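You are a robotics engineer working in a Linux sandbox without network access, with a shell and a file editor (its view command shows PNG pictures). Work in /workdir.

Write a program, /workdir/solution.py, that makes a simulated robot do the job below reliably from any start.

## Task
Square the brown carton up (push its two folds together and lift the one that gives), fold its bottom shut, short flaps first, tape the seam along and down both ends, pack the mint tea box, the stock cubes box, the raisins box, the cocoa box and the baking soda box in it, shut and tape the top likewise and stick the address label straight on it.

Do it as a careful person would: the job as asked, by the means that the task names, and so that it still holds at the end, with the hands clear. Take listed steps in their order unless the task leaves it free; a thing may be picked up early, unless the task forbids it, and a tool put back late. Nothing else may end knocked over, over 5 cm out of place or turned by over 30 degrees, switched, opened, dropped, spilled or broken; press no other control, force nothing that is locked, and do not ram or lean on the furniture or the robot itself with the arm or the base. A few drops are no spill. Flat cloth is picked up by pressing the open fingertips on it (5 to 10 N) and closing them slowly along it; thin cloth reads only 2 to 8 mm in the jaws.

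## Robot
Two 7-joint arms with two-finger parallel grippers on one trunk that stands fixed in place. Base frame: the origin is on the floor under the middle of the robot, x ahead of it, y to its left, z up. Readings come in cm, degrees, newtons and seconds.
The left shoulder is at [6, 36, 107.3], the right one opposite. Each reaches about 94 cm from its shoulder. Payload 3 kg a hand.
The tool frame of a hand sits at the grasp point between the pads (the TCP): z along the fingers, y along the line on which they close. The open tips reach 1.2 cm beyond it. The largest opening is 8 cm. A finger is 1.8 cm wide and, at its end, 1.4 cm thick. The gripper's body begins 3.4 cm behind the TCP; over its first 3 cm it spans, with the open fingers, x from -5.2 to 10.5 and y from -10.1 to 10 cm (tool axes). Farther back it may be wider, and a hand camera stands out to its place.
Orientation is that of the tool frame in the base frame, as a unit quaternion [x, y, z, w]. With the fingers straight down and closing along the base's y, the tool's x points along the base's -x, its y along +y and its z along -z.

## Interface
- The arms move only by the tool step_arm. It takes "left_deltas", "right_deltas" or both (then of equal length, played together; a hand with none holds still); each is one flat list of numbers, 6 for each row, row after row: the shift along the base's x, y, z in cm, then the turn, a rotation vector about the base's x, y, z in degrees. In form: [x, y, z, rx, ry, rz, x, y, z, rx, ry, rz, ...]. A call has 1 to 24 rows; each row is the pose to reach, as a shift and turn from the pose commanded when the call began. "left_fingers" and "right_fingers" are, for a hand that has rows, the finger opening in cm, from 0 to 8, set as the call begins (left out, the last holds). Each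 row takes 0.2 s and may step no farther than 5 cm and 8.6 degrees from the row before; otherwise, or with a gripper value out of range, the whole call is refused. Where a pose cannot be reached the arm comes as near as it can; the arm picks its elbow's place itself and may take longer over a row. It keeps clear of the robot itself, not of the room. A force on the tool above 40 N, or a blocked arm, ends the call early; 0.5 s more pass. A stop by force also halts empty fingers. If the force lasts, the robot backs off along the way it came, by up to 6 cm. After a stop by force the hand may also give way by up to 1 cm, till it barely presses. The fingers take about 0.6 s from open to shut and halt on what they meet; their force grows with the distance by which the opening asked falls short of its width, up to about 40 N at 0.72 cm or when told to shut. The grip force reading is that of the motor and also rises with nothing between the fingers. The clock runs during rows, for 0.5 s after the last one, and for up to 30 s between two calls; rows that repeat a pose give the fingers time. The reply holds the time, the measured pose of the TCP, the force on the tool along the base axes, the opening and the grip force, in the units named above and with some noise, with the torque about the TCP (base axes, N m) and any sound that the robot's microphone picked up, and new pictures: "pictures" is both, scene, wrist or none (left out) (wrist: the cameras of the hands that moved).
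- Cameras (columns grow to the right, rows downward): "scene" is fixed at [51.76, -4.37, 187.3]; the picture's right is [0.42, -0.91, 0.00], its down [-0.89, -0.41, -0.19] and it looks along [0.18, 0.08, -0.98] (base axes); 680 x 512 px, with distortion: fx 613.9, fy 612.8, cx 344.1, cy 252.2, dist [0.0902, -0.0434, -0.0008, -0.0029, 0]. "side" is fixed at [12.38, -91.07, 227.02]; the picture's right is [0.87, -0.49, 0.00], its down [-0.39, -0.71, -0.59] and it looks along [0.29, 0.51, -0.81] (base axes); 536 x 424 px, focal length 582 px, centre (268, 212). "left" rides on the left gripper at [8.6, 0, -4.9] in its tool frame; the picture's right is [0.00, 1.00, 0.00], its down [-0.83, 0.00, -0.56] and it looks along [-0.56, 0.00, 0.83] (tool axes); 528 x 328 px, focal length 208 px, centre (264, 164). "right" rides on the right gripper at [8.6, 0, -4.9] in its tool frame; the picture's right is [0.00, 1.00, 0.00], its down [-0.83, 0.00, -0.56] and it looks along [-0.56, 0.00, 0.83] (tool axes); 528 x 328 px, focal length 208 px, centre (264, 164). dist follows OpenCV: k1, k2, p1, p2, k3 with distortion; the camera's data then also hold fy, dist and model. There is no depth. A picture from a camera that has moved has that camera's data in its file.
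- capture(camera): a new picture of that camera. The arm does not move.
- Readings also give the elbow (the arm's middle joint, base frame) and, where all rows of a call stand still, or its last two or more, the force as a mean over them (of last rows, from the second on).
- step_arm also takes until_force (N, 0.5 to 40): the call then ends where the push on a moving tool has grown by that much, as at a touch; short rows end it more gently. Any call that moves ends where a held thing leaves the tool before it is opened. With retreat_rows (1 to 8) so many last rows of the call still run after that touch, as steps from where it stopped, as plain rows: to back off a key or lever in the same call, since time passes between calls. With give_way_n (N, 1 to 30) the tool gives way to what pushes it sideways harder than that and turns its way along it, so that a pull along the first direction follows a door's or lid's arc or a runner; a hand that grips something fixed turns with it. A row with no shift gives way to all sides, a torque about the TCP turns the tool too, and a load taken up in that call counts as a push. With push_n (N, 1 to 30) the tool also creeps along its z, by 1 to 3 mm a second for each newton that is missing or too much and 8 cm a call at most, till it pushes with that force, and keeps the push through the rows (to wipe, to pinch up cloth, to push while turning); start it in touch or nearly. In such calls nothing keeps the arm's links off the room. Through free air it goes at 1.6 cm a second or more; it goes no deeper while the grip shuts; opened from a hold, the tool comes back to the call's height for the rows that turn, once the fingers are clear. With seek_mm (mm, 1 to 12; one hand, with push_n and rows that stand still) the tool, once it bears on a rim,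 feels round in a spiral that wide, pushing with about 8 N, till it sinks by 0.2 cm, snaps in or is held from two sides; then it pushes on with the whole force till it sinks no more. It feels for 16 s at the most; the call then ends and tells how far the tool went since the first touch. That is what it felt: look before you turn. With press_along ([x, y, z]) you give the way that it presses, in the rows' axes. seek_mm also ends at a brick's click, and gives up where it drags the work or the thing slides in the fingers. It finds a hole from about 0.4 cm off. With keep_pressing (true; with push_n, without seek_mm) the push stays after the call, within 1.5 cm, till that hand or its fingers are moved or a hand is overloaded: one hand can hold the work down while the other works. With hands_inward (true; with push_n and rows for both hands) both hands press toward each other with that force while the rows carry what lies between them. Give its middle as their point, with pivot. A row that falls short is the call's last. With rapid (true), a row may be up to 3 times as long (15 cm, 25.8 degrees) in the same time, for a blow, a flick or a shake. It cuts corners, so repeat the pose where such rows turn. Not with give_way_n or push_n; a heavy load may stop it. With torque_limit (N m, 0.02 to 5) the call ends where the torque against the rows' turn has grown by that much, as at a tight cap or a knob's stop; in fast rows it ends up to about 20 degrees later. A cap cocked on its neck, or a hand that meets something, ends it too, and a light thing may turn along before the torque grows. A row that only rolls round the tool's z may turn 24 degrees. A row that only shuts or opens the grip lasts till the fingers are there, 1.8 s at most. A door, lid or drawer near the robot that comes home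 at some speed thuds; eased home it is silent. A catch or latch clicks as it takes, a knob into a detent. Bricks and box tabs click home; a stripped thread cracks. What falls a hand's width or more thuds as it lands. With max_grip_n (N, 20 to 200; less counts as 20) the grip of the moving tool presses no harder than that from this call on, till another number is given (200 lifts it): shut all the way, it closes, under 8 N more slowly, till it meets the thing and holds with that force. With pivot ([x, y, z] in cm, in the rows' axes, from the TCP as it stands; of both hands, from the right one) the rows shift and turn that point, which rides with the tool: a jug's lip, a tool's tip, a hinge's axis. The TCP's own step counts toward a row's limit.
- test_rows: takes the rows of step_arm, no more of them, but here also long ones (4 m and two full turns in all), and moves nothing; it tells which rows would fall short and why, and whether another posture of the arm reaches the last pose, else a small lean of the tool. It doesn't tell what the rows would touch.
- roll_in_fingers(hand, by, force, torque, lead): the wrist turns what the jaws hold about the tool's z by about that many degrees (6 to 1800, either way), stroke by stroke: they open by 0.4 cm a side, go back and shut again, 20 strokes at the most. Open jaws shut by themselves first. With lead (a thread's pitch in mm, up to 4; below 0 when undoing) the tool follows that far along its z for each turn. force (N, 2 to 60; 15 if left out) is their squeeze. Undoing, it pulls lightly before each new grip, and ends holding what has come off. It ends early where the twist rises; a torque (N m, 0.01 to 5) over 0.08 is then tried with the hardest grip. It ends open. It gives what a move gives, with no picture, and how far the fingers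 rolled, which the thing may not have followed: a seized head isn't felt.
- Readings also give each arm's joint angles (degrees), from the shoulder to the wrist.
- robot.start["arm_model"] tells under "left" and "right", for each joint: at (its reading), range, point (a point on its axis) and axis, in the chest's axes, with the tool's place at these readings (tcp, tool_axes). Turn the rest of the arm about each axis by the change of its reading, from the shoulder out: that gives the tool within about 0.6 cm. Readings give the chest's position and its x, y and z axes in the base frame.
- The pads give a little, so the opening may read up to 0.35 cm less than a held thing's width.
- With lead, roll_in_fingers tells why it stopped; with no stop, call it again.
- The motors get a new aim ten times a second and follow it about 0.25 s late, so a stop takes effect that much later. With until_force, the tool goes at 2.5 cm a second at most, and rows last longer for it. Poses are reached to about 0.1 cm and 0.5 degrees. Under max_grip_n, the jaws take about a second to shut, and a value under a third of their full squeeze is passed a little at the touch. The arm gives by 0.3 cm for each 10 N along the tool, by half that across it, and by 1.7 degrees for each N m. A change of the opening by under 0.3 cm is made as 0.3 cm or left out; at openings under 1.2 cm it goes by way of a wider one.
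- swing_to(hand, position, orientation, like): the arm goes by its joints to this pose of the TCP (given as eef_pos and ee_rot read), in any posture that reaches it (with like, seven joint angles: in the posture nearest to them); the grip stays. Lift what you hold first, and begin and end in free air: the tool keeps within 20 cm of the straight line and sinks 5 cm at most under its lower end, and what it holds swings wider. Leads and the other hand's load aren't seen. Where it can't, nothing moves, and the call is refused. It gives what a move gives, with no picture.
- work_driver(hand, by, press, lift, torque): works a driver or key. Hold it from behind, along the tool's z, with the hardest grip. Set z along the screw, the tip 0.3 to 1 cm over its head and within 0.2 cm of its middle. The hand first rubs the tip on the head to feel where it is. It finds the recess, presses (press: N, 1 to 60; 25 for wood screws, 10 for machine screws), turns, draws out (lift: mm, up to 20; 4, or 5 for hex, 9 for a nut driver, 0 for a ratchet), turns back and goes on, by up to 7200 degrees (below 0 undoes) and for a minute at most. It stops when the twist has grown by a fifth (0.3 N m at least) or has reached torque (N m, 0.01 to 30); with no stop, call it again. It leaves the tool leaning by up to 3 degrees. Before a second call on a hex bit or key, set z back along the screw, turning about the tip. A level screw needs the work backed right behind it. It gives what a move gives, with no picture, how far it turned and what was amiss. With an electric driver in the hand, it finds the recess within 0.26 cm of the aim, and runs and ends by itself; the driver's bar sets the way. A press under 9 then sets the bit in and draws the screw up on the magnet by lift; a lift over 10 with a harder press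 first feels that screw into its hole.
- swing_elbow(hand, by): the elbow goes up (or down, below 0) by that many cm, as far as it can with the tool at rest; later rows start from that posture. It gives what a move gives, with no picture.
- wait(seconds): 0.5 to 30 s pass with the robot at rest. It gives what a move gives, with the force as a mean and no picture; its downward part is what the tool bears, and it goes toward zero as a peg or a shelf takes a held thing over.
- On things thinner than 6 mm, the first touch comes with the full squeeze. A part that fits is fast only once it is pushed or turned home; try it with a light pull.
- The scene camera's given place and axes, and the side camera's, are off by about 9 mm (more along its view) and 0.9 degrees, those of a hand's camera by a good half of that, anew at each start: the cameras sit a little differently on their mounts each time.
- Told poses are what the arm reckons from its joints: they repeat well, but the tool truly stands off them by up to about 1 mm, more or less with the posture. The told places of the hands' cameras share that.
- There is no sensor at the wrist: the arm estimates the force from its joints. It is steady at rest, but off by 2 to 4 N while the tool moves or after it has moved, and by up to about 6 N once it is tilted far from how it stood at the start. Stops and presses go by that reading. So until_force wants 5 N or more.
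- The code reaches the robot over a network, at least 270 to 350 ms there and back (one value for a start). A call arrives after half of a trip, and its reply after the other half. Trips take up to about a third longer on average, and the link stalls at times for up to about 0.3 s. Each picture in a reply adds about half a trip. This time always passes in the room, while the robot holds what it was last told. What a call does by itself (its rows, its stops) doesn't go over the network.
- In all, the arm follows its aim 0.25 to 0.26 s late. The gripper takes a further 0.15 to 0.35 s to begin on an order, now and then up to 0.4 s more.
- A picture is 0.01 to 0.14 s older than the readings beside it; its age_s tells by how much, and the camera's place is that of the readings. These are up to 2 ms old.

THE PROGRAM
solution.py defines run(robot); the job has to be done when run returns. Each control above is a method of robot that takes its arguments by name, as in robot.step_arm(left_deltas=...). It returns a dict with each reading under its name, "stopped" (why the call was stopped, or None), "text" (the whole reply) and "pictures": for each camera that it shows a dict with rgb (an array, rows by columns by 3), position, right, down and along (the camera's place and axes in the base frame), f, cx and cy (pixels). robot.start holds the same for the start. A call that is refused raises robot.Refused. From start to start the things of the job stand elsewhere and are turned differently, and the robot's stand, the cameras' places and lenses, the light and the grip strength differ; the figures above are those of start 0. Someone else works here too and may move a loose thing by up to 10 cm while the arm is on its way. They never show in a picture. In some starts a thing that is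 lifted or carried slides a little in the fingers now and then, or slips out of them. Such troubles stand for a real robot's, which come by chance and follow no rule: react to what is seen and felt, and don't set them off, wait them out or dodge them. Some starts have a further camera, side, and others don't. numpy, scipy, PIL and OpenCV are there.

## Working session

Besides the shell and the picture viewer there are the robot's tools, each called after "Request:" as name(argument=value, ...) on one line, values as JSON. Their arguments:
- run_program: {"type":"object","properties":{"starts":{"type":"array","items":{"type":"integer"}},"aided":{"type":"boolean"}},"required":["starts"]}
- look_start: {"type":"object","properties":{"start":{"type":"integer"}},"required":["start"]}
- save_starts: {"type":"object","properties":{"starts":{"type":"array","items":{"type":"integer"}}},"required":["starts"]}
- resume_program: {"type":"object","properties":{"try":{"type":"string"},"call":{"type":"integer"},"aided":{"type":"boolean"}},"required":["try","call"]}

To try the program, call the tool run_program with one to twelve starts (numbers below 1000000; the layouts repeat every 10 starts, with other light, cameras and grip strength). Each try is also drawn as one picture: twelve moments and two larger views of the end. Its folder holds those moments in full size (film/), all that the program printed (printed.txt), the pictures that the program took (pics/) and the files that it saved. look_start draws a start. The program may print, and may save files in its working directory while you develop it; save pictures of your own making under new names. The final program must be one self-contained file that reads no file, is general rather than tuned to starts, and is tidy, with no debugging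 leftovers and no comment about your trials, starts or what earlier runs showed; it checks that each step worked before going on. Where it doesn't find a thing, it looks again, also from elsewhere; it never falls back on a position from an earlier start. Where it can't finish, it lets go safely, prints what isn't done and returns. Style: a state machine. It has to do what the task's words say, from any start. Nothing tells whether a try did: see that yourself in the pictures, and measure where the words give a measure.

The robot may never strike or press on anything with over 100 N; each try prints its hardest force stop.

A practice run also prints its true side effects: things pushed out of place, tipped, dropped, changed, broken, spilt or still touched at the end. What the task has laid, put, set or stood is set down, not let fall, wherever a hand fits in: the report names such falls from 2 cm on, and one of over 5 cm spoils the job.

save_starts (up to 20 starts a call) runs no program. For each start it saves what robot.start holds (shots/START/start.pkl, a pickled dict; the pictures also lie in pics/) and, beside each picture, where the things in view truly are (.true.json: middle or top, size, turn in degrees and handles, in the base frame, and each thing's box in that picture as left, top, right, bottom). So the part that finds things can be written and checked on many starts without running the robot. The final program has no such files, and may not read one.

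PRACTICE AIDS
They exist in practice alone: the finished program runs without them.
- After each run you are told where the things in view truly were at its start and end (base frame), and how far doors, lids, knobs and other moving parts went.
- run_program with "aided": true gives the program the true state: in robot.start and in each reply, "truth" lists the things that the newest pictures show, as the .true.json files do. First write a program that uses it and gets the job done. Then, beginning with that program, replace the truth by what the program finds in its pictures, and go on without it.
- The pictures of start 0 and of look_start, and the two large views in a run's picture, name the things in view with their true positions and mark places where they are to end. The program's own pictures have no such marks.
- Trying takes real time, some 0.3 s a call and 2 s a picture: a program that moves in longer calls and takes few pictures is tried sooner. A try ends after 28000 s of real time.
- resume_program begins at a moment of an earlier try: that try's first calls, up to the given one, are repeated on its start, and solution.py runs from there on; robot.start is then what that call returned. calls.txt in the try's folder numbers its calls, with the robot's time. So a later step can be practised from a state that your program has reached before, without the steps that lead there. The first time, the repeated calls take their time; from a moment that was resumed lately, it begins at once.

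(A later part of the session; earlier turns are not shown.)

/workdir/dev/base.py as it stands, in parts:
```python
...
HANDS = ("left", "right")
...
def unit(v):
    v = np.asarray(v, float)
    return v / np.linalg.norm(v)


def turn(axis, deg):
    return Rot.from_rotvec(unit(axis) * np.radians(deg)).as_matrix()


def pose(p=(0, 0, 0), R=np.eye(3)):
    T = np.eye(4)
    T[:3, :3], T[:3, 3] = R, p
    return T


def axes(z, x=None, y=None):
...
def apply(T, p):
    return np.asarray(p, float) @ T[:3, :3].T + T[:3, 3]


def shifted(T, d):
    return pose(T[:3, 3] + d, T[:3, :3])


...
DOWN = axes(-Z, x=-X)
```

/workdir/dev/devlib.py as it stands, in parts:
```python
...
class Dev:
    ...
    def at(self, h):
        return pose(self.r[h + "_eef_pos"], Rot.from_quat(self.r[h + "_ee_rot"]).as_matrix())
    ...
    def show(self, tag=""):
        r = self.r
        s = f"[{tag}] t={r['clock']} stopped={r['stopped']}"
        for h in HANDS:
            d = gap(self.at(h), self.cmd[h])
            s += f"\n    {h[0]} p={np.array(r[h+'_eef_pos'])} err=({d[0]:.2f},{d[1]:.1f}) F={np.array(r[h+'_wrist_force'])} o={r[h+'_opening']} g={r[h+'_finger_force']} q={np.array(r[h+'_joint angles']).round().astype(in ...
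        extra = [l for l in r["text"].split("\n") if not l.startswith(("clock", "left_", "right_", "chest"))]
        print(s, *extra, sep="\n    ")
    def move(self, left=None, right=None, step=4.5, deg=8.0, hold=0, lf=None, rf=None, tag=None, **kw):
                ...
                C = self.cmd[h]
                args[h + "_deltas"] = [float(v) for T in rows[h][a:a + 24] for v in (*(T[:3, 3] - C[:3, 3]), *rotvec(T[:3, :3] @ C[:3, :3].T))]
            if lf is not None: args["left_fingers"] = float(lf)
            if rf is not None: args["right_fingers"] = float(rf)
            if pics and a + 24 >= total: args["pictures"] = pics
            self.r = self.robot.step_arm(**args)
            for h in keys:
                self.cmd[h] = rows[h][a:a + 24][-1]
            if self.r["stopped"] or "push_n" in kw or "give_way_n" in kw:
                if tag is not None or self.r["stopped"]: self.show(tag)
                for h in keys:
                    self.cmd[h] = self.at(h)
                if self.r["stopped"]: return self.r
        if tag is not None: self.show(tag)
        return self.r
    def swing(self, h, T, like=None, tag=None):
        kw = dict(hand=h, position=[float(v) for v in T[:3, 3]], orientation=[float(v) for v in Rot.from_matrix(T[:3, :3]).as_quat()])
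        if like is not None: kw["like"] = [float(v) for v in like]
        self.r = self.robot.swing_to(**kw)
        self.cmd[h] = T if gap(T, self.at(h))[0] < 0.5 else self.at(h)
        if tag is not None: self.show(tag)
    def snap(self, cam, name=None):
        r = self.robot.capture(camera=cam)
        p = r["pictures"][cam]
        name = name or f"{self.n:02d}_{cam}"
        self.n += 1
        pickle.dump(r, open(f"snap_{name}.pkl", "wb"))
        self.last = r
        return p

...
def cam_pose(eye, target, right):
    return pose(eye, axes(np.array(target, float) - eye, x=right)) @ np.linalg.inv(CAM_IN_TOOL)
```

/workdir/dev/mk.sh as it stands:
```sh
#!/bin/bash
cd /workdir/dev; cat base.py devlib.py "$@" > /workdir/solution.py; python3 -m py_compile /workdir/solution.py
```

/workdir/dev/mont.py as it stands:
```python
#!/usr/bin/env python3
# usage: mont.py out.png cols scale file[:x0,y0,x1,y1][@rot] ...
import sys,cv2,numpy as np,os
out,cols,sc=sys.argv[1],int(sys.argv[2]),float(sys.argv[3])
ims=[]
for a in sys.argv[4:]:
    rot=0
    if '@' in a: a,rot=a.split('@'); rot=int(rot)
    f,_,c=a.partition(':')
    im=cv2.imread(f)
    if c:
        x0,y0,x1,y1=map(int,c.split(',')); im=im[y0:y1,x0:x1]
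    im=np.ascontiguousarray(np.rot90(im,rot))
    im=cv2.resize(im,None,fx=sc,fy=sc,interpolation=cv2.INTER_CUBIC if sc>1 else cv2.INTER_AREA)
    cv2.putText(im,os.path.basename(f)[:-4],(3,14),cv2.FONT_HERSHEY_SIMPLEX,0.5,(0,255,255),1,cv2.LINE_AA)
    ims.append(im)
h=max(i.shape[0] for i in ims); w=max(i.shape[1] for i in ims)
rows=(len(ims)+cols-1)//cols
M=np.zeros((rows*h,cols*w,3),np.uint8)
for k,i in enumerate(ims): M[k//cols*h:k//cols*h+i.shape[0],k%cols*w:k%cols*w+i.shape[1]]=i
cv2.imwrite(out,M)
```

View /workdir/v/a.png

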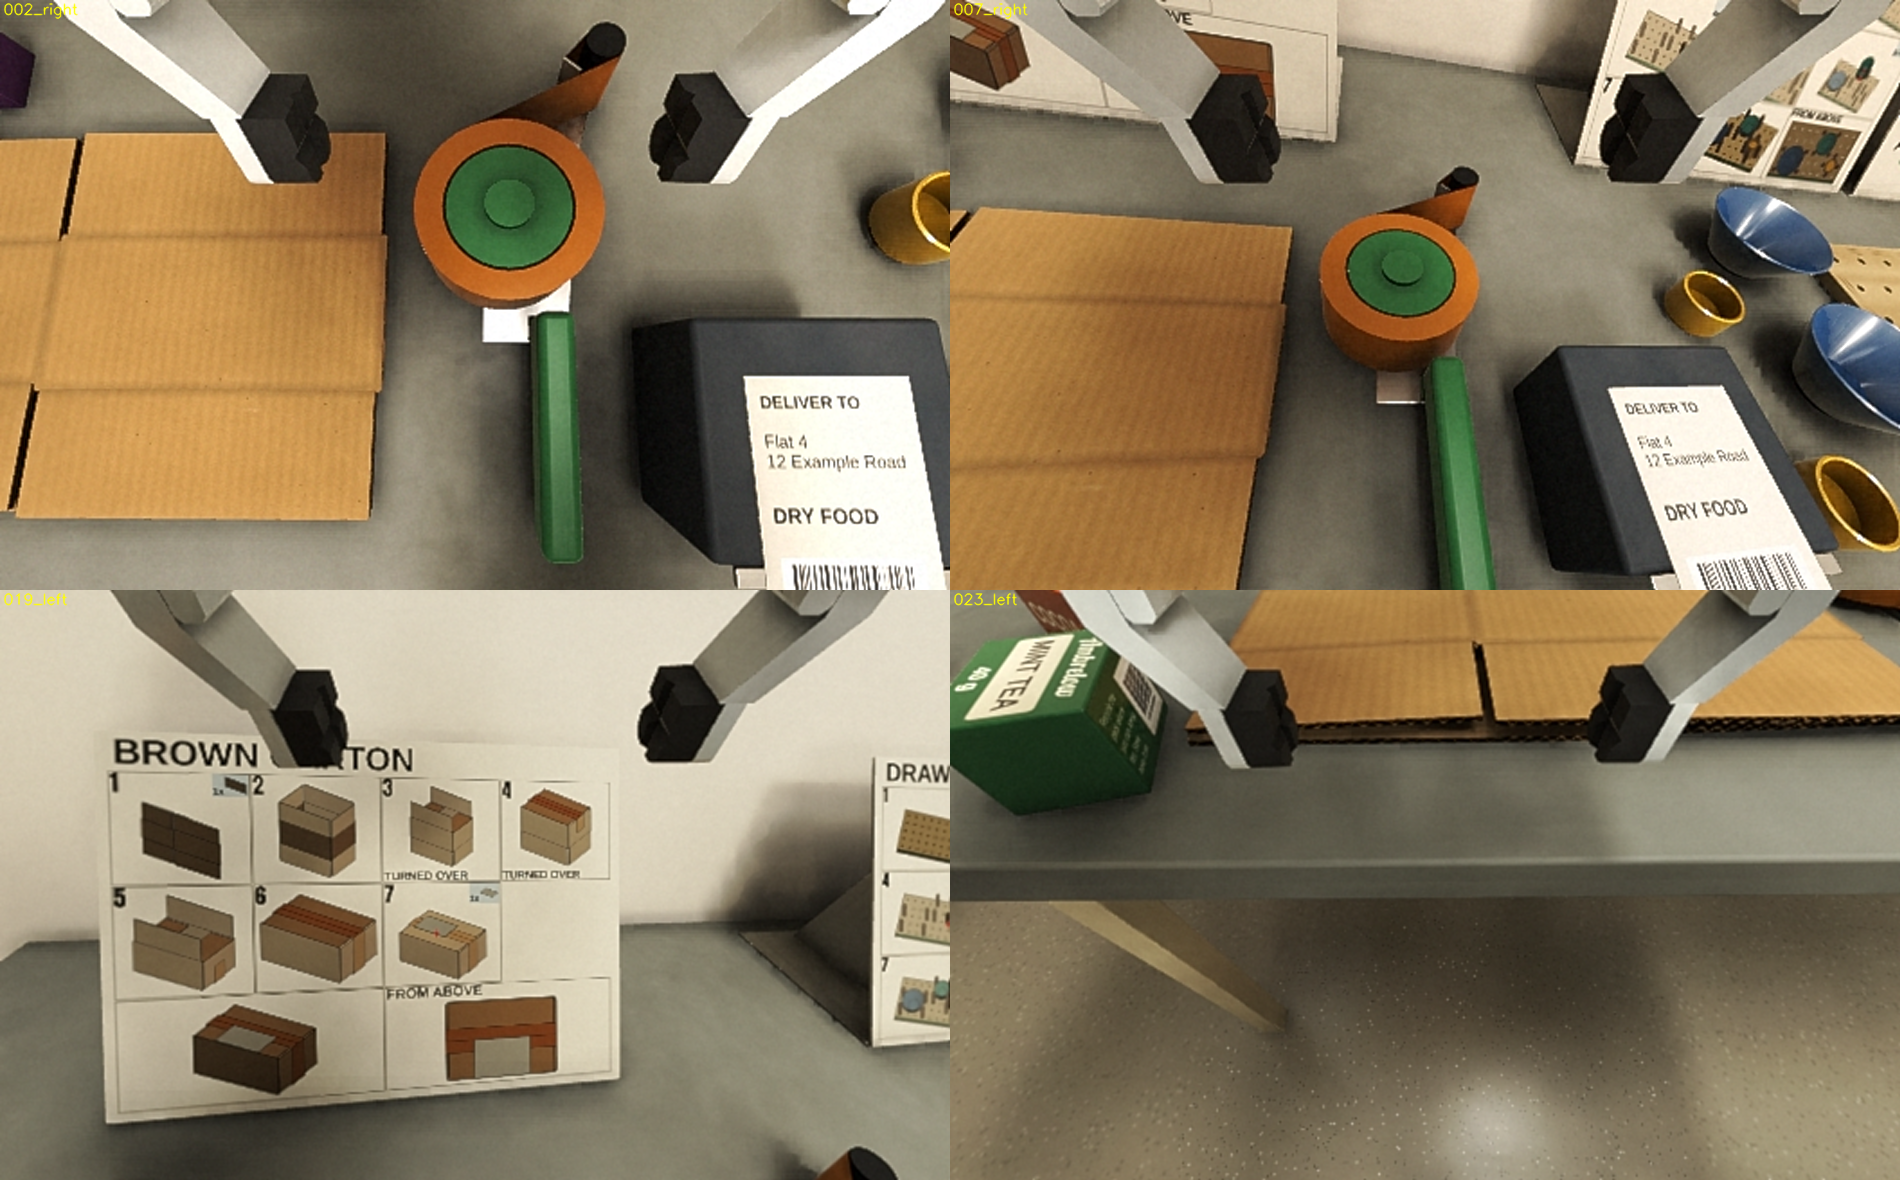

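```bash
cd /workdir/dev && cat > kin.py <<'E'


class Kinematics:
    """One arm's forward and inverse kinematics, from the robot's own description."""

    def __init__(self, model, chest):
        self.zero = np.radians(model["at"])
        self.low, self.high = np.radians(model["range"]).T
        self.points = apply(chest, model["point"])
        self.dirs = np.array([unit(chest[:3, :3] @ a) for a in model["axis"]])
        self.tool = chest @ pose(model["tcp"], Rot.from_matrix(np.array(model["tool_axes"]).T).as_matrix())
        self.skew = np.array([np.cross(np.eye(3), a) for a in self.dirs])
        self.skew2 = self.skew @ self.skew

    def chain(self, q):
        d = (q - self.zero)[:, None, None]
        steps = np.eye(3) + np.sin(d) * self.skew + (1 - np.cos(d)) * self.skew2
        R, p = np.eye(3), np.zeros(3)
        points, dirs = np.empty((7, 3)), np.empty((7, 3))
        for i in range(7):
            points[i], dirs[i] = R @ self.points[i] + p, R @ self.dirs[i]
            R = R @ steps[i]
            p = points[i] - R @ self.points[i]
        return pose(p, R) @ self.tool, points, dirs

    def solve(self, T, seed, margin=2.0, rounds=60):
        """Joint angles (degrees) near the seed that reach T, or None."""
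        q = np.radians(seed)
        low, high = self.low + np.radians(margin), self.high - np.radians(margin)
        low[3] = np.radians(36)
        for _ in range(rounds):
            q = np.clip(q, low, high)
            now, points, dirs = self.chain(q)
            error = np.r_[(T[:3, 3] - now[:3, 3]) / 30, Rot.from_matrix(T[:3, :3] @ now[:3, :3].T).as_rotvec()]
            if np.linalg.norm(error) < 1e-3:
                return np.degrees(q)
            J = np.vstack([np.cross(dirs, now[:3, 3] - points).T / 30, dirs.T])
            for _ in range(2):
                step = J.T @ np.linalg.solve(J @ J.T + 1e-3 * np.eye(6), error)
                stuck = ((q <= low) & (step < 0)) | ((q >= high) & (step > 0))
                if not stuck.any():
                    break
                J[:, stuck] = 0
            q = q + step * min(1, 0.4 / max(np.abs(step).max(), 1e-9))
        return None
E
cat > off.py <<'E'
import pickle,sys
exec(open('/workdir/dev/base.py').read()); exec(open('/workdir/dev/devlib.py').read()); exec(open('/workdir/dev/kin.py').read())
S0=pickle.load(open('/workdir/shots/0/start.pkl','rb'))
chest=pose(S0['chest position'],np.array(S0['chest axes']).T)
K={h:Kinematics(S0['arm_model'][h],chest) for h in HANDS}
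Q0={h:np.array(S0[h+'_joint angles']) for h in HANDS}
def ik(h,T,seed=None,tries=1):
    rng=np.random.default_rng(0)
    for t in range(tries):
        s=(Q0[h] if seed is None else seed) if t==0 else np.degrees(rng.uniform(K[h].low,K[h].high))*0.7+np.array([0,0,0,25,0,20,0])
        q=K[h].solve(T,s)
        if q is not None: return q
E
cat > t.py <<'E'
exec(open('/workdir/dev/off.py').read())
import time
for h in HANDS:
    T,p,d=K[h].chain(np.zeros(7)); print(h,T,p,d,sep='\n')
print(K['right'].chain(np.radians([17,72,2,23,6,109,19]))[0])
print(K['left'].chain(np.radians([18,66,4,25,-5,65,14]))[0])
t=time.time()
for x in range(50,96,5):
    print(x,[ 'x' if ik('right',pose([x,y,76],DOWN)) is not None else '.' for y in range(-50,40,5)])
print(time.time()-t)
E
python3 t.py
```

```text
left
[[  1.     0.    -0.    -2.79]
 [ -0.     1.     0.    36.  ]
 [  0.    -0.     1.   197.97]
 [  0.     0.     0.     1.  ]]
[[  6.    36.   107.28]
 [  6.    36.   107.28]
 [  6.    36.   138.88]
 [ 14.25  36.   138.88]
 [  6.01  36.   177.28]
 [  6.01  36.   177.28]
 [ -2.79  36.   187.97]]
[[ 0.  0. -1.]
 [ 0.  1.  0.]
 [-0.  0. -1.]
 [ 0.  1.  0.]
 [ 0.  0. -1.]
 [ 0.  1.  0.]
 [ 0. -0. -1.]]
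right
[[  1.    -0.     0.    -2.8 ]
 [  0.     1.    -0.   -36.01]
 [ -0.     0.     1.   197.97]
 [  0.     0.     0.     1.  ]]
[[  6.   -36.   107.28]
 [  6.   -36.   107.28]
 [  6.   -36.   138.88]
 [ 14.25 -36.01 138.88]
 [  6.   -36.   177.27]
 [  6.   -36.   177.27]
 [ -2.79 -36.01 187.97]]
[[ 0.  0.  1.]
 [ 0.  1.  0.]
 [ 0.  0.  1.]
 [ 0.  1.  0.]
 [ 0. -0.  1.]
 [-0.  1.  0.]
 [ 0. -0.  1.]]
[[ -0.9    0.    -0.43  73.  ]
 [  0.     1.     0.   -11.73]
 [  0.43  -0.    -0.9   91.79]
 [  0.     0.     0.     1.  ]]
[[ -0.91   0.12   0.39  88.54]
 [  0.08   0.99  -0.12   7.78]
 [ -0.4   -0.08  -0.91 104.9 ]
 [  0.     0.     0.     1.  ]]
50 ['x', 'x', 'x', 'x', 'x', 'x', 'x', 'x', 'x', 'x', 'x', 'x', 'x', 'x', 'x', 'x', 'x', '.']
55 ['x', 'x', 'x', 'x', 'x', 'x', 'x', 'x', 'x', 'x', 'x', 'x', 'x', 'x', 'x', 'x', '.', '.']
60 ['x', 'x', 'x', 'x', 'x', 'x', 'x', 'x', 'x', 'x', 'x', 'x', 'x', 'x', 'x', '.', '.', '.']
65 ['x', 'x', 'x', 'x', 'x', 'x', 'x', 'x', 'x', 'x', 'x', 'x', 'x', 'x', '.', '.', '.', '.']
70 ['x', 'x', 'x', 'x', 'x', 'x', 'x', 'x', 'x', 'x', 'x', 'x', 'x', '.', '.', '.', '.', '.']
75 ['x', 'x', 'x', 'x', 'x', 'x', 'x', 'x', 'x', 'x', 'x', '.', '.', '.', '.', '.', '.', '.']
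80 ['x', 'x', 'x', 'x', 'x', 'x', 'x', 'x', 'x', '.', '.', '.', '.', '.', '.', '.', '.', '.']
85 ['.', 'x', 'x', 'x', 'x', '.', '.', '.', '.', '.', '.', '.', '.', '.', '.', '.', '.', '.']
90 ['.', '.', '.', '.', '.', '.', '.', '.', '.', '.', '.', '.', '.', '.', '.', '.', '.', '.']
95 ['.', '.', '.', '.', '.', '.', '.', '.', '.', '.', '.', '.', '.', '.', '.', '.', '.', '.']
0.9605164527893066
```

```bash
cd /workdir/dev && python3 - <<'E'
s=open('devlib.py').read()
s=s.replace('''            if self.r["stopped"] or "push_n" in kw or "give_way_n" in kw:
                if tag is not None or self.r["stopped"]: self.show(tag)
                for h in keys:
                    self.cmd[h] = self.at(h)
                if self.r["stopped"]: return self.r
''','''            short = self.r["stopped"] or "out of reach" in self.r["text"]
            if short or "push_n" in kw or "give_way_n" in kw:
                if short: self.show(tag)
                for h in keys:
                    self.cmd[h] = self.at(h)
                if short: return self.r
''')
s=s.replace('''if not l.startswith(("clock", "left_", "right_", "chest"))]''','''if not l.startswith(("clock", "left_", "right_", "chest", "left joints", "right joints"))]''')
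s=s.replace('''    def snap(self''','''    def truth(self, *names):
        out = {}
        for t in self.r.get("truth", []):
            if any(n in t["name"] for n in names):
                out[t["name"].replace("brown carton ", "")] = t
        return out
    def tell(self, *names):
        for n, t in self.truth(*names).items():
            print("      *", n, t.get("centre", t.get("top")), *[f"{k}={t[k]}" for k in ("now", "yaw", "tilt", "axis", "handles") if k in t and not (k in ("axis", "handles") and "carton" in t["name"])])
    def angles(self):
        print("      *", {"".join(w[0] for w in n.split()): t["now"] for n, t in self.truth("carton").items() if "now" in t})
    def snap(self''')
s=s.replace('''        pickle.dump(r, open(f"snap_{name}.pkl", "wb"))
''','''        pickle.dump(dict(r, reading={k: v for k, v in self.r.items() if k != "pictures"}), open(f"snap_{name}.pkl", "wb"))
        if "truth" in r: self.r["truth"] = r["truth"]
''')
open('devlib.py','w').write(s)
E
sed -i 's/cat base.py devlib.py/cat base.py kin.py devlib.py/' mk.sh
cat > e2.py <<'E'
def run(robot):
    d = Dev(robot)
    g = d.truth("gun")["green tape gun"]
    yaw = turn(Z, g["yaw"])
    hp = np.array(g["handles"][0]) + yaw @ X * 1.5
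    G = pose(hp + Z * -0.3, yaw @ DOWN)
    d.move(right=[shifted(G, Z * 15), shifted(G, Z * 5)], rf=5, tag="over")
    d.snap("right")
    d.move(right=G, step=2, tag="at")
    d.move(rf=0, hold=4, tag="grip")
    d.move(right=shifted(G, Z * 3), step=1, hold=3, tag="lift")
    print(d.r["right_moment"])
    d.snap("right"); d.tell("gun")
    d.move(right=shifted(G, Z * 25), step=2, hold=3, tag="lift")
    print(d.r["right_moment"])
    d.snap("right"); d.tell("gun")
    # gun horizontal, pointing left
    T = pose([55, -15, 105], turn(Z, 90) @ DOWN)
    d.move(left=pose([50, 35, 115], DOWN), right=T, step=3, deg=6, hold=3, tag="show")
    d.snap("right"); d.tell("gun")
    head = np.array([58, 6, 105.])
    for eye, right in (([52, 8, 119], Y), ([58, 6, 117], Y), ([46, 12, 110], Y), ([58, 20, 110], turn(Z, -90) @ Y)):
        try:
            d.swing("left", cam_pose(eye, head, right), tag="look")
            d.snap("left"); d.tell("gun")
        except robot.Refused as e:
            print("refused", e)
    d.snap("scene"); d.snap("side")
E
./mk.sh e2.py; cat > t.py <<'E'
exec(open('/workdir/dev/off.py').read())
head = np.array([58, 6, 105.])
for eye, right in (([52, 8, 119], Y), ([58, 6, 117], Y), ([46, 12, 110], Y), ([58, 20, 110], turn(Z, -90) @ Y)):
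    T=cam_pose(eye, head, right); print(T[:3,3],T[:3,2],ik('left',T,tries=10))
E
python3 t.py
```

```text
[ 59.47   6.84 112.6 ] [-0.2  -0.11 -0.97] [13.22 14.14 13.74 91.35  7.35 82.3  21.7 ]
[ 62.34   6.   108.11] [-0.56  0.   -0.83] [ 15.52  44.52  14.43  50.66   6.28 116.22  29.93]
[ 55.12   8.27 110.9 ] [ 0.48 -0.35 -0.81] [ 20.86 -11.31   9.39 139.06  17.51  16.88  -4.67]
[ 58.    10.16 111.1 ] [-0.   -0.59 -0.81] [ 35.76  -1.01 -17.55 119.14  41.41  56.95 -93.62]
```

```bash
cd /workdir/dev && sed -i 's/(\[58, 6, 117\], Y)/([58, 6, 120], Y)/; s/d.swing("left", cam_pose(eye, head, right), tag="look")/d.move(left=cam_pose(eye, head, right), tag="look")/' e2.py && ./mk.sh e2.py
```

```text
(no output)
```

Request:
run_program(starts=[0], aided=true)

```text
start 0: the program ran to its end; ended at 33 s after 20 calls; force stops 0; side effects: lp gun is still touched; picture: runs/003_start0/film.png
truly, at the start (base frame, cm): mint tea box middle [76.3, 29.6, 76.0], turned 160.0 degrees; brown carton inside top [68.2, 10.3, 81.8], turned -103.0 degrees; stock cubes box middle [65.1, 37.7, 75.3], turned 131.0 degrees; raisins box middle [93.8, 38.0, 75.6], turned -46.0 degrees; cocoa box middle [76.9, 38.8, 76.0], turned 24.0 degrees; baking soda box middle [88.9, 29.0, 75.5], turned 17.0 degrees; address label middle [62.3, -39.7, 81.5], turned -101.0 degrees; brown carton back bottom flap middle [60.5, -3.4, 75.1], turned to 0.0 degrees (shut 90.0, open 0.0); brown carton right bottom flap middle [60.1, -6.9, 74.4], turned to -0.0 degrees (shut 90.0, open 0.0); brown carton back wall middle [69.1, -5.4, 75.1], turned to 178.0 degrees (shut 90.0, open 0.0); brown carton front bottom flap middle [63.8, 11.2, 74.2], turned to 0.0 degrees (shut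 90.0, open 0.0); brown carton left bottom flap middle [65.0, 14.6, 74.8], turned to 0.0 degrees (shut 90.0, open 0.0); brown carton back top flap middle [77.8, -7.3, 75.1], turned to 0.0 degrees (shut 90.0, open 0.0); brown carton left wall middle [73.3, 12.7, 74.8], turned to 2.0 degrees (shut 90.0, open 0.0); label feeder middle [64.9, -40.1, 77.7], turned -101.0 degrees; green tape gun middle [80.2, -22.5, 76.9], turned -4.0 degrees
truly, at the end (base frame, cm): mint tea box middle [76.3, 29.6, 76.0], turned 160.0 degrees; brown carton inside top [68.2, 10.3, 81.8], turned -103.0 degrees; stock cubes box middle [65.1, 37.7, 75.3], turned 131.0 degrees; raisins box middle [93.8, 38.0, 75.6], turned -46.0 degrees; cocoa box middle [76.9, 38.8, 76.0], turned 24.0 degrees; baking soda box middle [88.9, 29.0, 75.5], turned 17.0 degrees; address label middle [62.3, -39.7, 81.5], turned -101.0 degrees; green tape gun middle [53.3, -7.1, 105.2], turned 90.0 degrees; brown carton back bottom flap middle [60.5, -3.4, 75.1], turned to 0.0 degrees (shut 90.0, open 0.0); brown carton right wall middle [68.4, -8.8, 74.4], turned to 2.0 degrees (shut 90.0, open 0.0); brown carton back wall middle [69.1, -5.4, 75.1], turned to 178.0 degrees (shut 90.0, open 0.0); brown carton left bottom flap middle [65.0, 14.6, 74.8], turned to 0.0 degrees (shut 90.0, open 0.0); brown carton front bottom flap middle [63.8, 11.2, 74.2], turned to 0.0 degrees (shut 90.0, open 0.0); brown carton right top flap middle [76.6, -10.7, 74.4], turned to -0.0 degrees (shut 90.0, open 0.0); brown carton back top flap middle [77.8, -7.3, 75.1], turned to 0.0 degrees (shut 90.0, open 0.0); label feeder middle [64.9, -40.1, 77.7], turned -101.0 degrees
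truly, parts that move: brown carton back bottom flap turns from 90 (shut) to 0 (open) degrees: 0 at the start, 0 to 0 on the way, 0 at the end; brown carton right bottom flap turns from 90 (shut) to 0 (open) degrees: -0 at the start, -0 to -0 on the way, -0 at the end; brown carton back wall turns from 90 (shut) to 0 (open) degrees: 178 at the start, 178 to 178 on the way, 178 at the end; brown carton front bottom flap turns from 90 (shut) to 0 (open) degrees: 0 at the start, 0 to 0 on the way, 0 at the end; brown carton left bottom flap turns from 90 (shut) to 0 (open) degrees: 0 at the start, 0 to 0 on the way, 0 at the end; brown carton back top flap turns from 90 (shut) to 0 (open) degrees: 0 at the start, 0 to 0 on the way, 0 at the end; brown carton left wall turns from 90 (shut) to 0 (open) degrees: 2 at the start, 2 to 2 on the way, 2 at the end; brown carton front top flap turns from 90 (shut) to 0 (open) degrees: 0 at the start, 0 to 0 on the way, 0 at the end
  3  54   8]
    r p=[ 72.3  -23.69  76.61] err=(0.02,0.2) F=[-0.5 -1.5  1.9] o=2.18 g=39.8 q=[13 47 -3 95  3 38 13]
[lift] t=9.4 stopped=None
    l p=[ 43.47  29.14 102.45] err=(0.01,0.0) F=[ 0.8  0.1 -0.5] o=7.99 g=0.1 q=[  5 -26   5 153   3  54   8]
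    r p=[ 72.29 -23.71  79.56] err=(0.04,0.4) F=[-0.4 -1.2 -3.3] o=2.18 g=39.7 q=[13 44 -3 96  3 40 13]
[-0.23, 0.24, -0.23]
      * green tape gun [80.2, -22.4, 79.8] yaw=-4.0 tilt=0 handles=[[70.8, -23.5, 79.9]]
[lift] t=13.7 stopped=None
    l p=[ 43.47  29.14 102.45] err=(0.01,0.0) F=[ 0.6  0.3 -0.5] o=7.99 g=0.1 q=[  5 -26   5 153   3  54   8]
    r p=[ 72.28 -23.68 101.58] err=(0.04,0.4) F=[ 0.3 -1.3 -3.5] o=2.18 g=39.7 q=[13 25 -3 92  2 63 14]
[-0.16, 0.32, -0.11]
      * green tape gun [80.2, -22.4, 101.8] yaw=-4.0 tilt=0 handles=[[70.8, -23.5, 101.9]]
[show] t=19.0 stopped=None
    l p=[ 49.96  35.02 115.01] err=(0.05,0.0) F=[ 0.4 -1.6 -1.8] o=7.99 g=0.0 q=[  1 -22   0 130   0  72   1]
    r p=[ 55.   -15.   104.99] err=(0.01,0.2) F=[ 0.1 -1.2 -4.3] o=2.18 g=39.8 q=[ 14  -1   9 123   0  58 -67]
      * green tape gun [53.2, -7.0, 105.2] yaw=90.0 tilt=0 handles=[[54.9, -16.4, 105.3]]
[look] t=21.8 stopped=None
    l p=[ 59.42   6.83 112.65] err=(0.07,0.3) F=[0.4 1.5 0.3] o=7.99 g=0.0 q=[14 14 13 91  7 82 22]
    r p=[ 55.04 -14.96 104.98] err=(0.06,0.2) F=[ 0.1 -1.  -3.4] o=2.18 g=39.8 q=[ 14  -1   9 123   0  58 -67]
      * green tape gun [53.3, -7.0, 105.2] yaw=90.0 tilt=0 handles=[[55.0, -16.4, 105.3]]
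[look] t=24.4 stopped=None
    l p=[ 62.33   5.96 111.08] err=(0.05,0.3) F=[ 1.2  0.4 -0.6] o=7.99 g=0.1 q=[ 17  47  13  41   7 123  31]
    r p=[ 55.05 -15.02 104.94] err=(0.08,0.2) F=[ 0.2 -0.8 -4.1] o=2.18 g=40.1 q=[ 14  -1   9 123   0  58 -67]
      * green tape gun [53.3, -7.0, 105.2] yaw=90.0 tilt=0 handles=[[55.0, -16.4, 105.3]]
[look] t=27.7 stopped=None
    l p=[ 55.12   8.31 110.91] err=(0.04,0.1) F=[ 2.3 -1.5  0. ] o=7.99 g=0.1 q=[ 17 -11  13 139  20  17  -6]
    r p=[ 55.02 -15.03 104.95] err=(0.06,0.2) F=[-0.5 -0.4 -4. ] o=2.18 g=39.8 q=[ 14  -1   9 123   0  58 -67]
      * green tape gun [53.3, -7.1, 105.2] yaw=90.0 tilt=0 handles=[[55.0, -16.4, 105.3]]
[look] t=30.9 stopped=None
    l p=[ 58.    10.24 111.17] err=(0.11,0.2) F=[-0.5 -1.6  0.4] o=7.99 g=0.0 q=[ 25  -1  -7 119  42  57 -94]
    r p=[ 55.02 -15.03 104.96] err=(0.05,0.2) F=[-0.4 -1.1 -4.1] o=2.18 g=40.2 q=[ 14  -1   9 123   0  58 -67]
      * green tape gun [53.3, -7.1, 105.2] yaw=90.0 tilt=0 handles=[[55.0, -16.4, 105.3]]
```

```bash
cd /workdir; P=runs/003_start0/pics; ls $P/*.png; dev/mont.py v/a.png 2 1.8 $(ls $P/*left.png | tail -4) $(ls $P/*right.png | tail -1) $(ls $P/*side.png | tail -1):0,0,528,328
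```

```text
runs/003_start0/pics/000_left.png
runs/003_start0/pics/000_right.png
runs/003_start0/pics/000_scene.png
runs/003_start0/pics/000_side.png
runs/003_start0/pics/002_right.png
runs/003_start0/pics/007_right.png
runs/003_start0/pics/010_right.png
runs/003_start0/pics/013_right.png
runs/003_start0/pics/015_left.png
runs/003_start0/pics/018_left.png
runs/003_start0/pics/020_left.png
runs/003_start0/pics/023_left.png
runs/003_start0/pics/024_scene.png
runs/003_start0/pics/025_side.png
```

View /workdir/v/a.png

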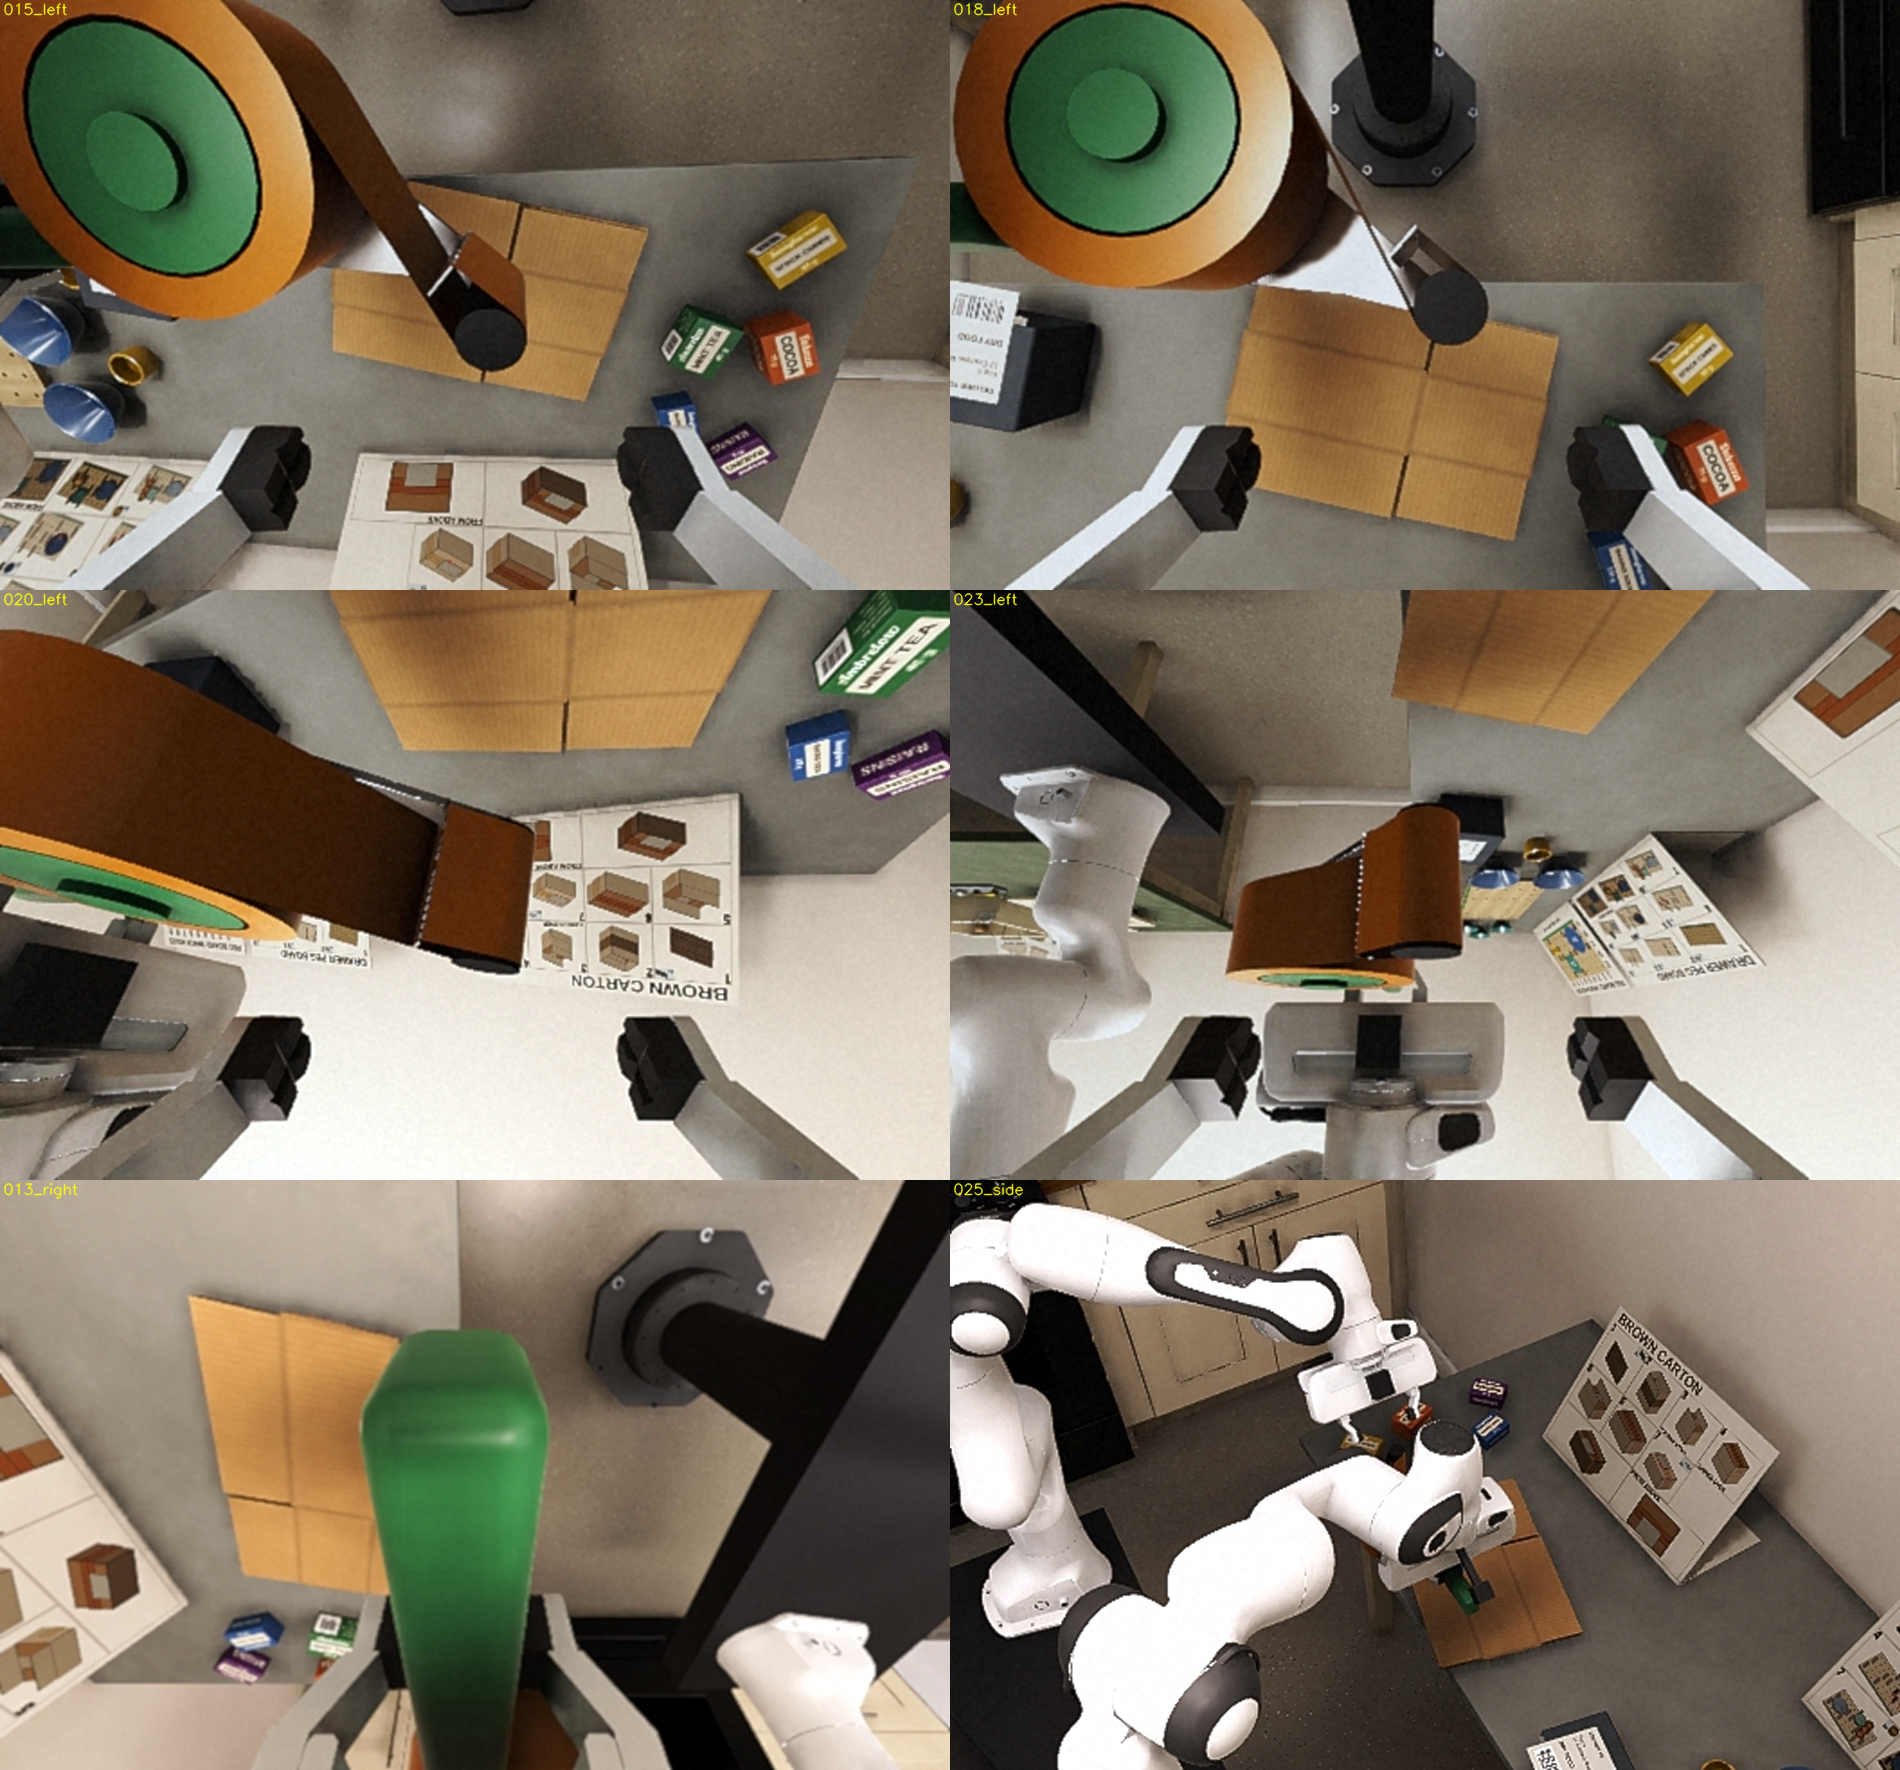

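```bash
cd /workdir/dev && cat > e3.py <<'E'
TAB = 74.0
def run(robot):
    d = Dev(robot)
    # start 1: folds at y=26.5, -10.5, x=71
    RL, RR = axes(-Z, x=Y), axes(-Z, x=-Y)
    L, R = pose([69, 20, 77.5], DOWN), pose([69, -3, 77.5], DOWN)
    d.move(left=[shifted(L, Z*10), L], right=[shifted(R, Z*10), R], lf=0, rf=0, tag="over")
    d.move(left=shifted(L, -3*Z), step=0.5, until_force=6, tag="touch l"); print(d.r["text"])
    d.move(right=shifted(R, -3*Z), step=0.5, until_force=6, tag="touch r"); d.tell("wall")
    s = np.array([-7, 3, -0.1])
    d.move(left=shifted(d.cmd["left"], s), right=shifted(d.cmd["right"], s), step=1, tag="drag"); d.snap("scene"); d.tell("wall")
    d.move(left=shifted(d.cmd["left"], Z*8), right=shifted(d.cmd["right"], Z*8))
    w = d.truth("left wall")["left wall"]
    x0, yl = w["pivot"][0], w["pivot"][1] + 15
    yr = yl - 37
    L = pose([x0, yl + 2.5, TAB + 1.35], RL); R = pose([x0, yr - 2.5, TAB + 1.35], RR)
    d.move(left=[shifted(L, Z*8), L], right=[shifted(R, Z*8), R], lf=4, rf=2, tag="beside")
    d.snap("left"); d.snap("right")
    d.move(left=shifted(L, -Y*1.55), step=0.5, tag="left at")
    d.move(right=shifted(R, Y*3), step=0.25, until_force=6, tag="right at"); d.snap("right"); d.tell("wall")
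    R0 = d.cmd["right"]
    def arc(a):
        a0 = np.radians(2); a = np.radians(a)
        return shifted(R0, Y*(15*(np.cos(a0) - np.cos(a)) + 0.1) + Z*15*(np.sin(a) - np.sin(a0)))
    last = 2
    for a in (10, 25, 40, 55):
        d.move(right=[arc(b) for b in np.arange(last + 1, a + 1, 2.0)], hold=2, tag=f"arc {a}"); last = a
        d.snap("scene"); d.tell("wall"); d.angles()
    d.snap("side")
    d.move(right=[arc(b) for b in np.arange(last, 20, -3.0)], hold=2, tag=f"back"); d.snap("scene"); d.tell("wall")
    d.move(right=shifted(d.cmd["right"], -Y*3), hold=10, tag="off"); d.snap("scene"); d.tell("wall")
E
./mk.sh e3.py
```

```text
(no output)
```

Request:
run_program(starts=[1], aided=true)

```text
start 1: the program ran to its end; ended at 40 s after 25 calls; force stops 0; side effects: none; picture: runs/004_start1/film.png
truly, at the start (base frame, cm): brown carton middle [71.0, 15.5, 74.2], turned -90.0 degrees; mint tea box middle [83.2, 30.3, 76.0], turned 168.0 degrees; brown carton inside top [66.5, 15.5, 81.8], turned -90.0 degrees; stock cubes box middle [59.7, 45.1, 75.3], turned 111.0 degrees; raisins box middle [69.4, 36.4, 75.6], turned 167.0 degrees; cocoa box middle [82.6, 39.1, 76.0], turned 175.0 degrees; baking soda box middle [89.3, 21.3, 75.5], turned -49.0 degrees; address label middle [74.1, -33.5, 81.5], turned -95.0 degrees; brown carton back bottom flap middle [62.1, 0.5, 75.1], turned to 0.0 degrees (shut 90.0, open 0.0); green tape gun middle [70.5, -17.2, 76.9], turned -7.0 degrees; brown carton left bottom flap middle [62.5, 19.0, 74.8], turned to 0.0 degrees (shut 90.0, open 0.0); brown carton back wall middle [71.0, 0.5, 75.1], turned to 178.0 degrees (shut 90.0, open 0.0); brown carton front bottom flap middle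 [62.1, 15.5, 74.2], turned to 0.0 degrees (shut 90.0, open 0.0); brown carton left wall middle [71.0, 19.0, 74.8], turned to 2.0 degrees (shut 90.0, open 0.0); label feeder middle [76.7, -33.7, 77.7], turned -95.0 degrees; brown carton back top flap middle [79.9, 0.5, 75.1], turned to 0.0 degrees (shut 90.0, open 0.0)
truly, at the end (base frame, cm): brown carton middle [67.2, 17.3, 74.2], turned -93.0 degrees; mint tea box middle [83.2, 30.3, 76.0], turned 168.0 degrees; brown carton inside top [62.8, 17.5, 81.8], turned -93.0 degrees; stock cubes box middle [59.7, 45.1, 75.3], turned 111.0 degrees; raisins box middle [69.4, 36.4, 75.6], turned 167.0 degrees; cocoa box middle [82.6, 39.1, 76.0], turned 175.0 degrees; baking soda box middle [89.3, 21.3, 75.5], turned -49.0 degrees; address label middle [74.1, -33.5, 81.5], turned -95.0 degrees; green tape gun middle [70.4, -17.8, 76.9], turned -8.0 degrees; brown carton left wall middle [67.4, 20.8, 74.8], turned to 2.0 degrees (shut 90.0, open 0.0); brown carton left bottom flap middle [58.9, 21.2, 74.8], turned to 0.3 degrees (shut 90.0, open 0.0); brown carton left top flap middle [75.9, 20.4, 74.8], turned to 0.0 degrees (shut 90.0, open 0.0); brown carton right wall middle [66.4, -1.2, 74.4], turned to 2.0 degrees (shut 90.0, open 0.0); brown carton front bottom flap middle [58.4, 17.7, 74.2], turned to 0.1 degrees (shut 90.0, open 0.0); brown carton right top flap middle [74.9, -1.6, 74.4], turned to -0.0 degrees (shut 90.0, open 0.0); brown carton front top flap middle [76.1, 16.9, 74.2], turned to 0.0 degrees (shut 90.0, open 0.0)
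truly, parts that move: brown carton back bottom flap turns from 90 (shut) to 0 (open) degrees: 0 at the start, 0 to 0 on the way, 0 at the end; brown carton left bottom flap turns from 90 (shut) to 0 (open) degrees: 0 at the start, 0 to 0.3 on the way, 0.3 at the end; brown carton back wall turns from 90 (shut) to 0 (open) degrees: 178 at the start, 178 to 178 on the way, 178 at the end; brown carton front bottom flap turns from 90 (shut) to 0 (open) degrees: 0 at the start, 0 to 0.1 on the way, 0.1 at the end; brown carton left wall turns from 90 (shut) to 0 (open) degrees: 2 at the start, 2 to 2 on the way, 2 at the end; brown carton back top flap turns from 90 (shut) to 0 (open) degrees: 0 at the start, 0 to 0 on the way, 0 at the end; brown carton left top flap turns from 90 (shut) to 0 (open) degrees: 0 at the start, 0 to 0 on the way, 0 at the end; brown carton front top flap turns from 90 (shut) to 0 (open) degrees: 0 at the start, 0 to 0 on the way, 0 at the end
2  43  18 110 -23  31 -68]
    r p=[ 67.01 -10.56  77.18] err=(0.15,0.4) F=[-1.1  0.8 -1.6] o=1.99 g=0.0 q=[  6  46  18  99 -22  38 -54]
      * left wall [67.4, 20.8, 74.8] now=2.0
      * right wall [66.4, -1.2, 74.4] now=2.0
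      * back wall [66.5, 2.3, 75.1] now=178.0
      * {'lw': 2.0, 'rw': 2.0, 'lbf': 0.3, 'rtf': -0.0, 'ltf': 0.0, 'bw': 178.0, 'rbf': -0.0}
[arc 25] t=24.6 stopped=None
    l p=[66.89 29.45 75.34] err=(0.11,0.2) F=[ 0.7  0.7 -0.1] o=3.99 g=0.0 q=[-12  43  18 110 -23  31 -68]
    r p=[67.   -9.36 81.21] err=(0.13,0.4) F=[ 0.2 -0.6 -1.4] o=1.99 g=0.0 q=[  6  42  20  99 -20  42 -54]
      * left wall [67.4, 20.8, 74.8] now=2.0
      * right wall [66.4, -1.2, 74.4] now=2.0
      * back wall [66.5, 2.3, 75.1] now=178.0
      * {'lw': 2.0, 'rw': 2.0, 'lbf': 0.3, 'ltf': 0.0, 'rtf': -0.0, 'bw': 178.0, 'rbf': -0.0}
[arc 40] t=28.1 stopped=None
    l p=[66.89 29.45 75.35] err=(0.11,0.2) F=[0.7 0.7 0. ] o=3.99 g=0.1 q=[-12  43  18 110 -23  31 -68]
    r p=[67.   -7.26 84.47] err=(0.17,0.4) F=[-1.2 -1.4  0.1] o=1.99 g=0.1 q=[  7  40  21  97 -19  46 -53]
      * left wall [67.4, 20.8, 74.8] now=2.0
      * right wall [66.4, -1.2, 74.4] now=2.0
      * back wall [66.5, 2.3, 75.1] now=178.0
      * {'lw': 2.0, 'lbf': 0.3, 'rw': 2.0, 'ltf': 0.0, 'bw': 178.0, 'rtf': -0.0, 'fbf': 0.1}
[arc 55] t=31.4 stopped=None
    l p=[66.89 29.46 75.34] err=(0.11,0.2) F=[0.6 0.8 0. ] o=3.99 g=0.1 q=[-12  43  18 110 -23  31 -68]
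    r p=[67.03 -4.36 87.05] err=(0.21,0.4) F=[-0.9 -1.1 -2.2] o=1.99 g=0.0 q=[  9  40  22  94 -18  50 -52]
      * left wall [67.4, 20.8, 74.8] now=2.0
      * right wall [66.4, -1.2, 74.4] now=2.0
      * back wall [66.5, 2.3, 75.1] now=178.0
      * {'lw': 2.0, 'lbf': 0.3, 'ltf': 0.0, 'rw': 2.0, 'bw': 178.0, 'fbf': 0.1, 'rtf': -0.0, 'ftf': 0.0}
[back] t=36.1 stopped=None
    l p=[66.89 29.45 75.34] err=(0.11,0.2) F=[0.7 0.6 0. ] o=3.99 g=0.1 q=[-12  43  18 110 -23  31 -68]
    r p=[67.05 -9.69 80.4 ] err=(0.20,0.4) F=[-1.8  0.4 -0.2] o=1.99 g=0.1 q=[  6  43  19  99 -20  41 -54]
      * left wall [67.4, 20.8, 74.8] now=2.0
      * right wall [66.4, -1.2, 74.4] now=2.0
      * back wall [66.5, 2.3, 75.1] now=178.0
[off] t=39.8 stopped=None
    l p=[66.88 29.44 75.35] err=(0.12,0.2) F=[0.2 1.3 0.3] o=3.99 g=0.0 q=[-12  43  18 110 -23  31 -68]
    r p=[ 66.99 -12.66  80.38] err=(0.22,0.4) F=[-1.3  1.7 -0.6] o=1.99 g=0.1 q=[  3  42  19 102 -20  40 -56]
      * left wall [67.4, 20.8, 74.8] now=2.0
      * right wall [66.4, -1.2, 74.4] now=2.0
```

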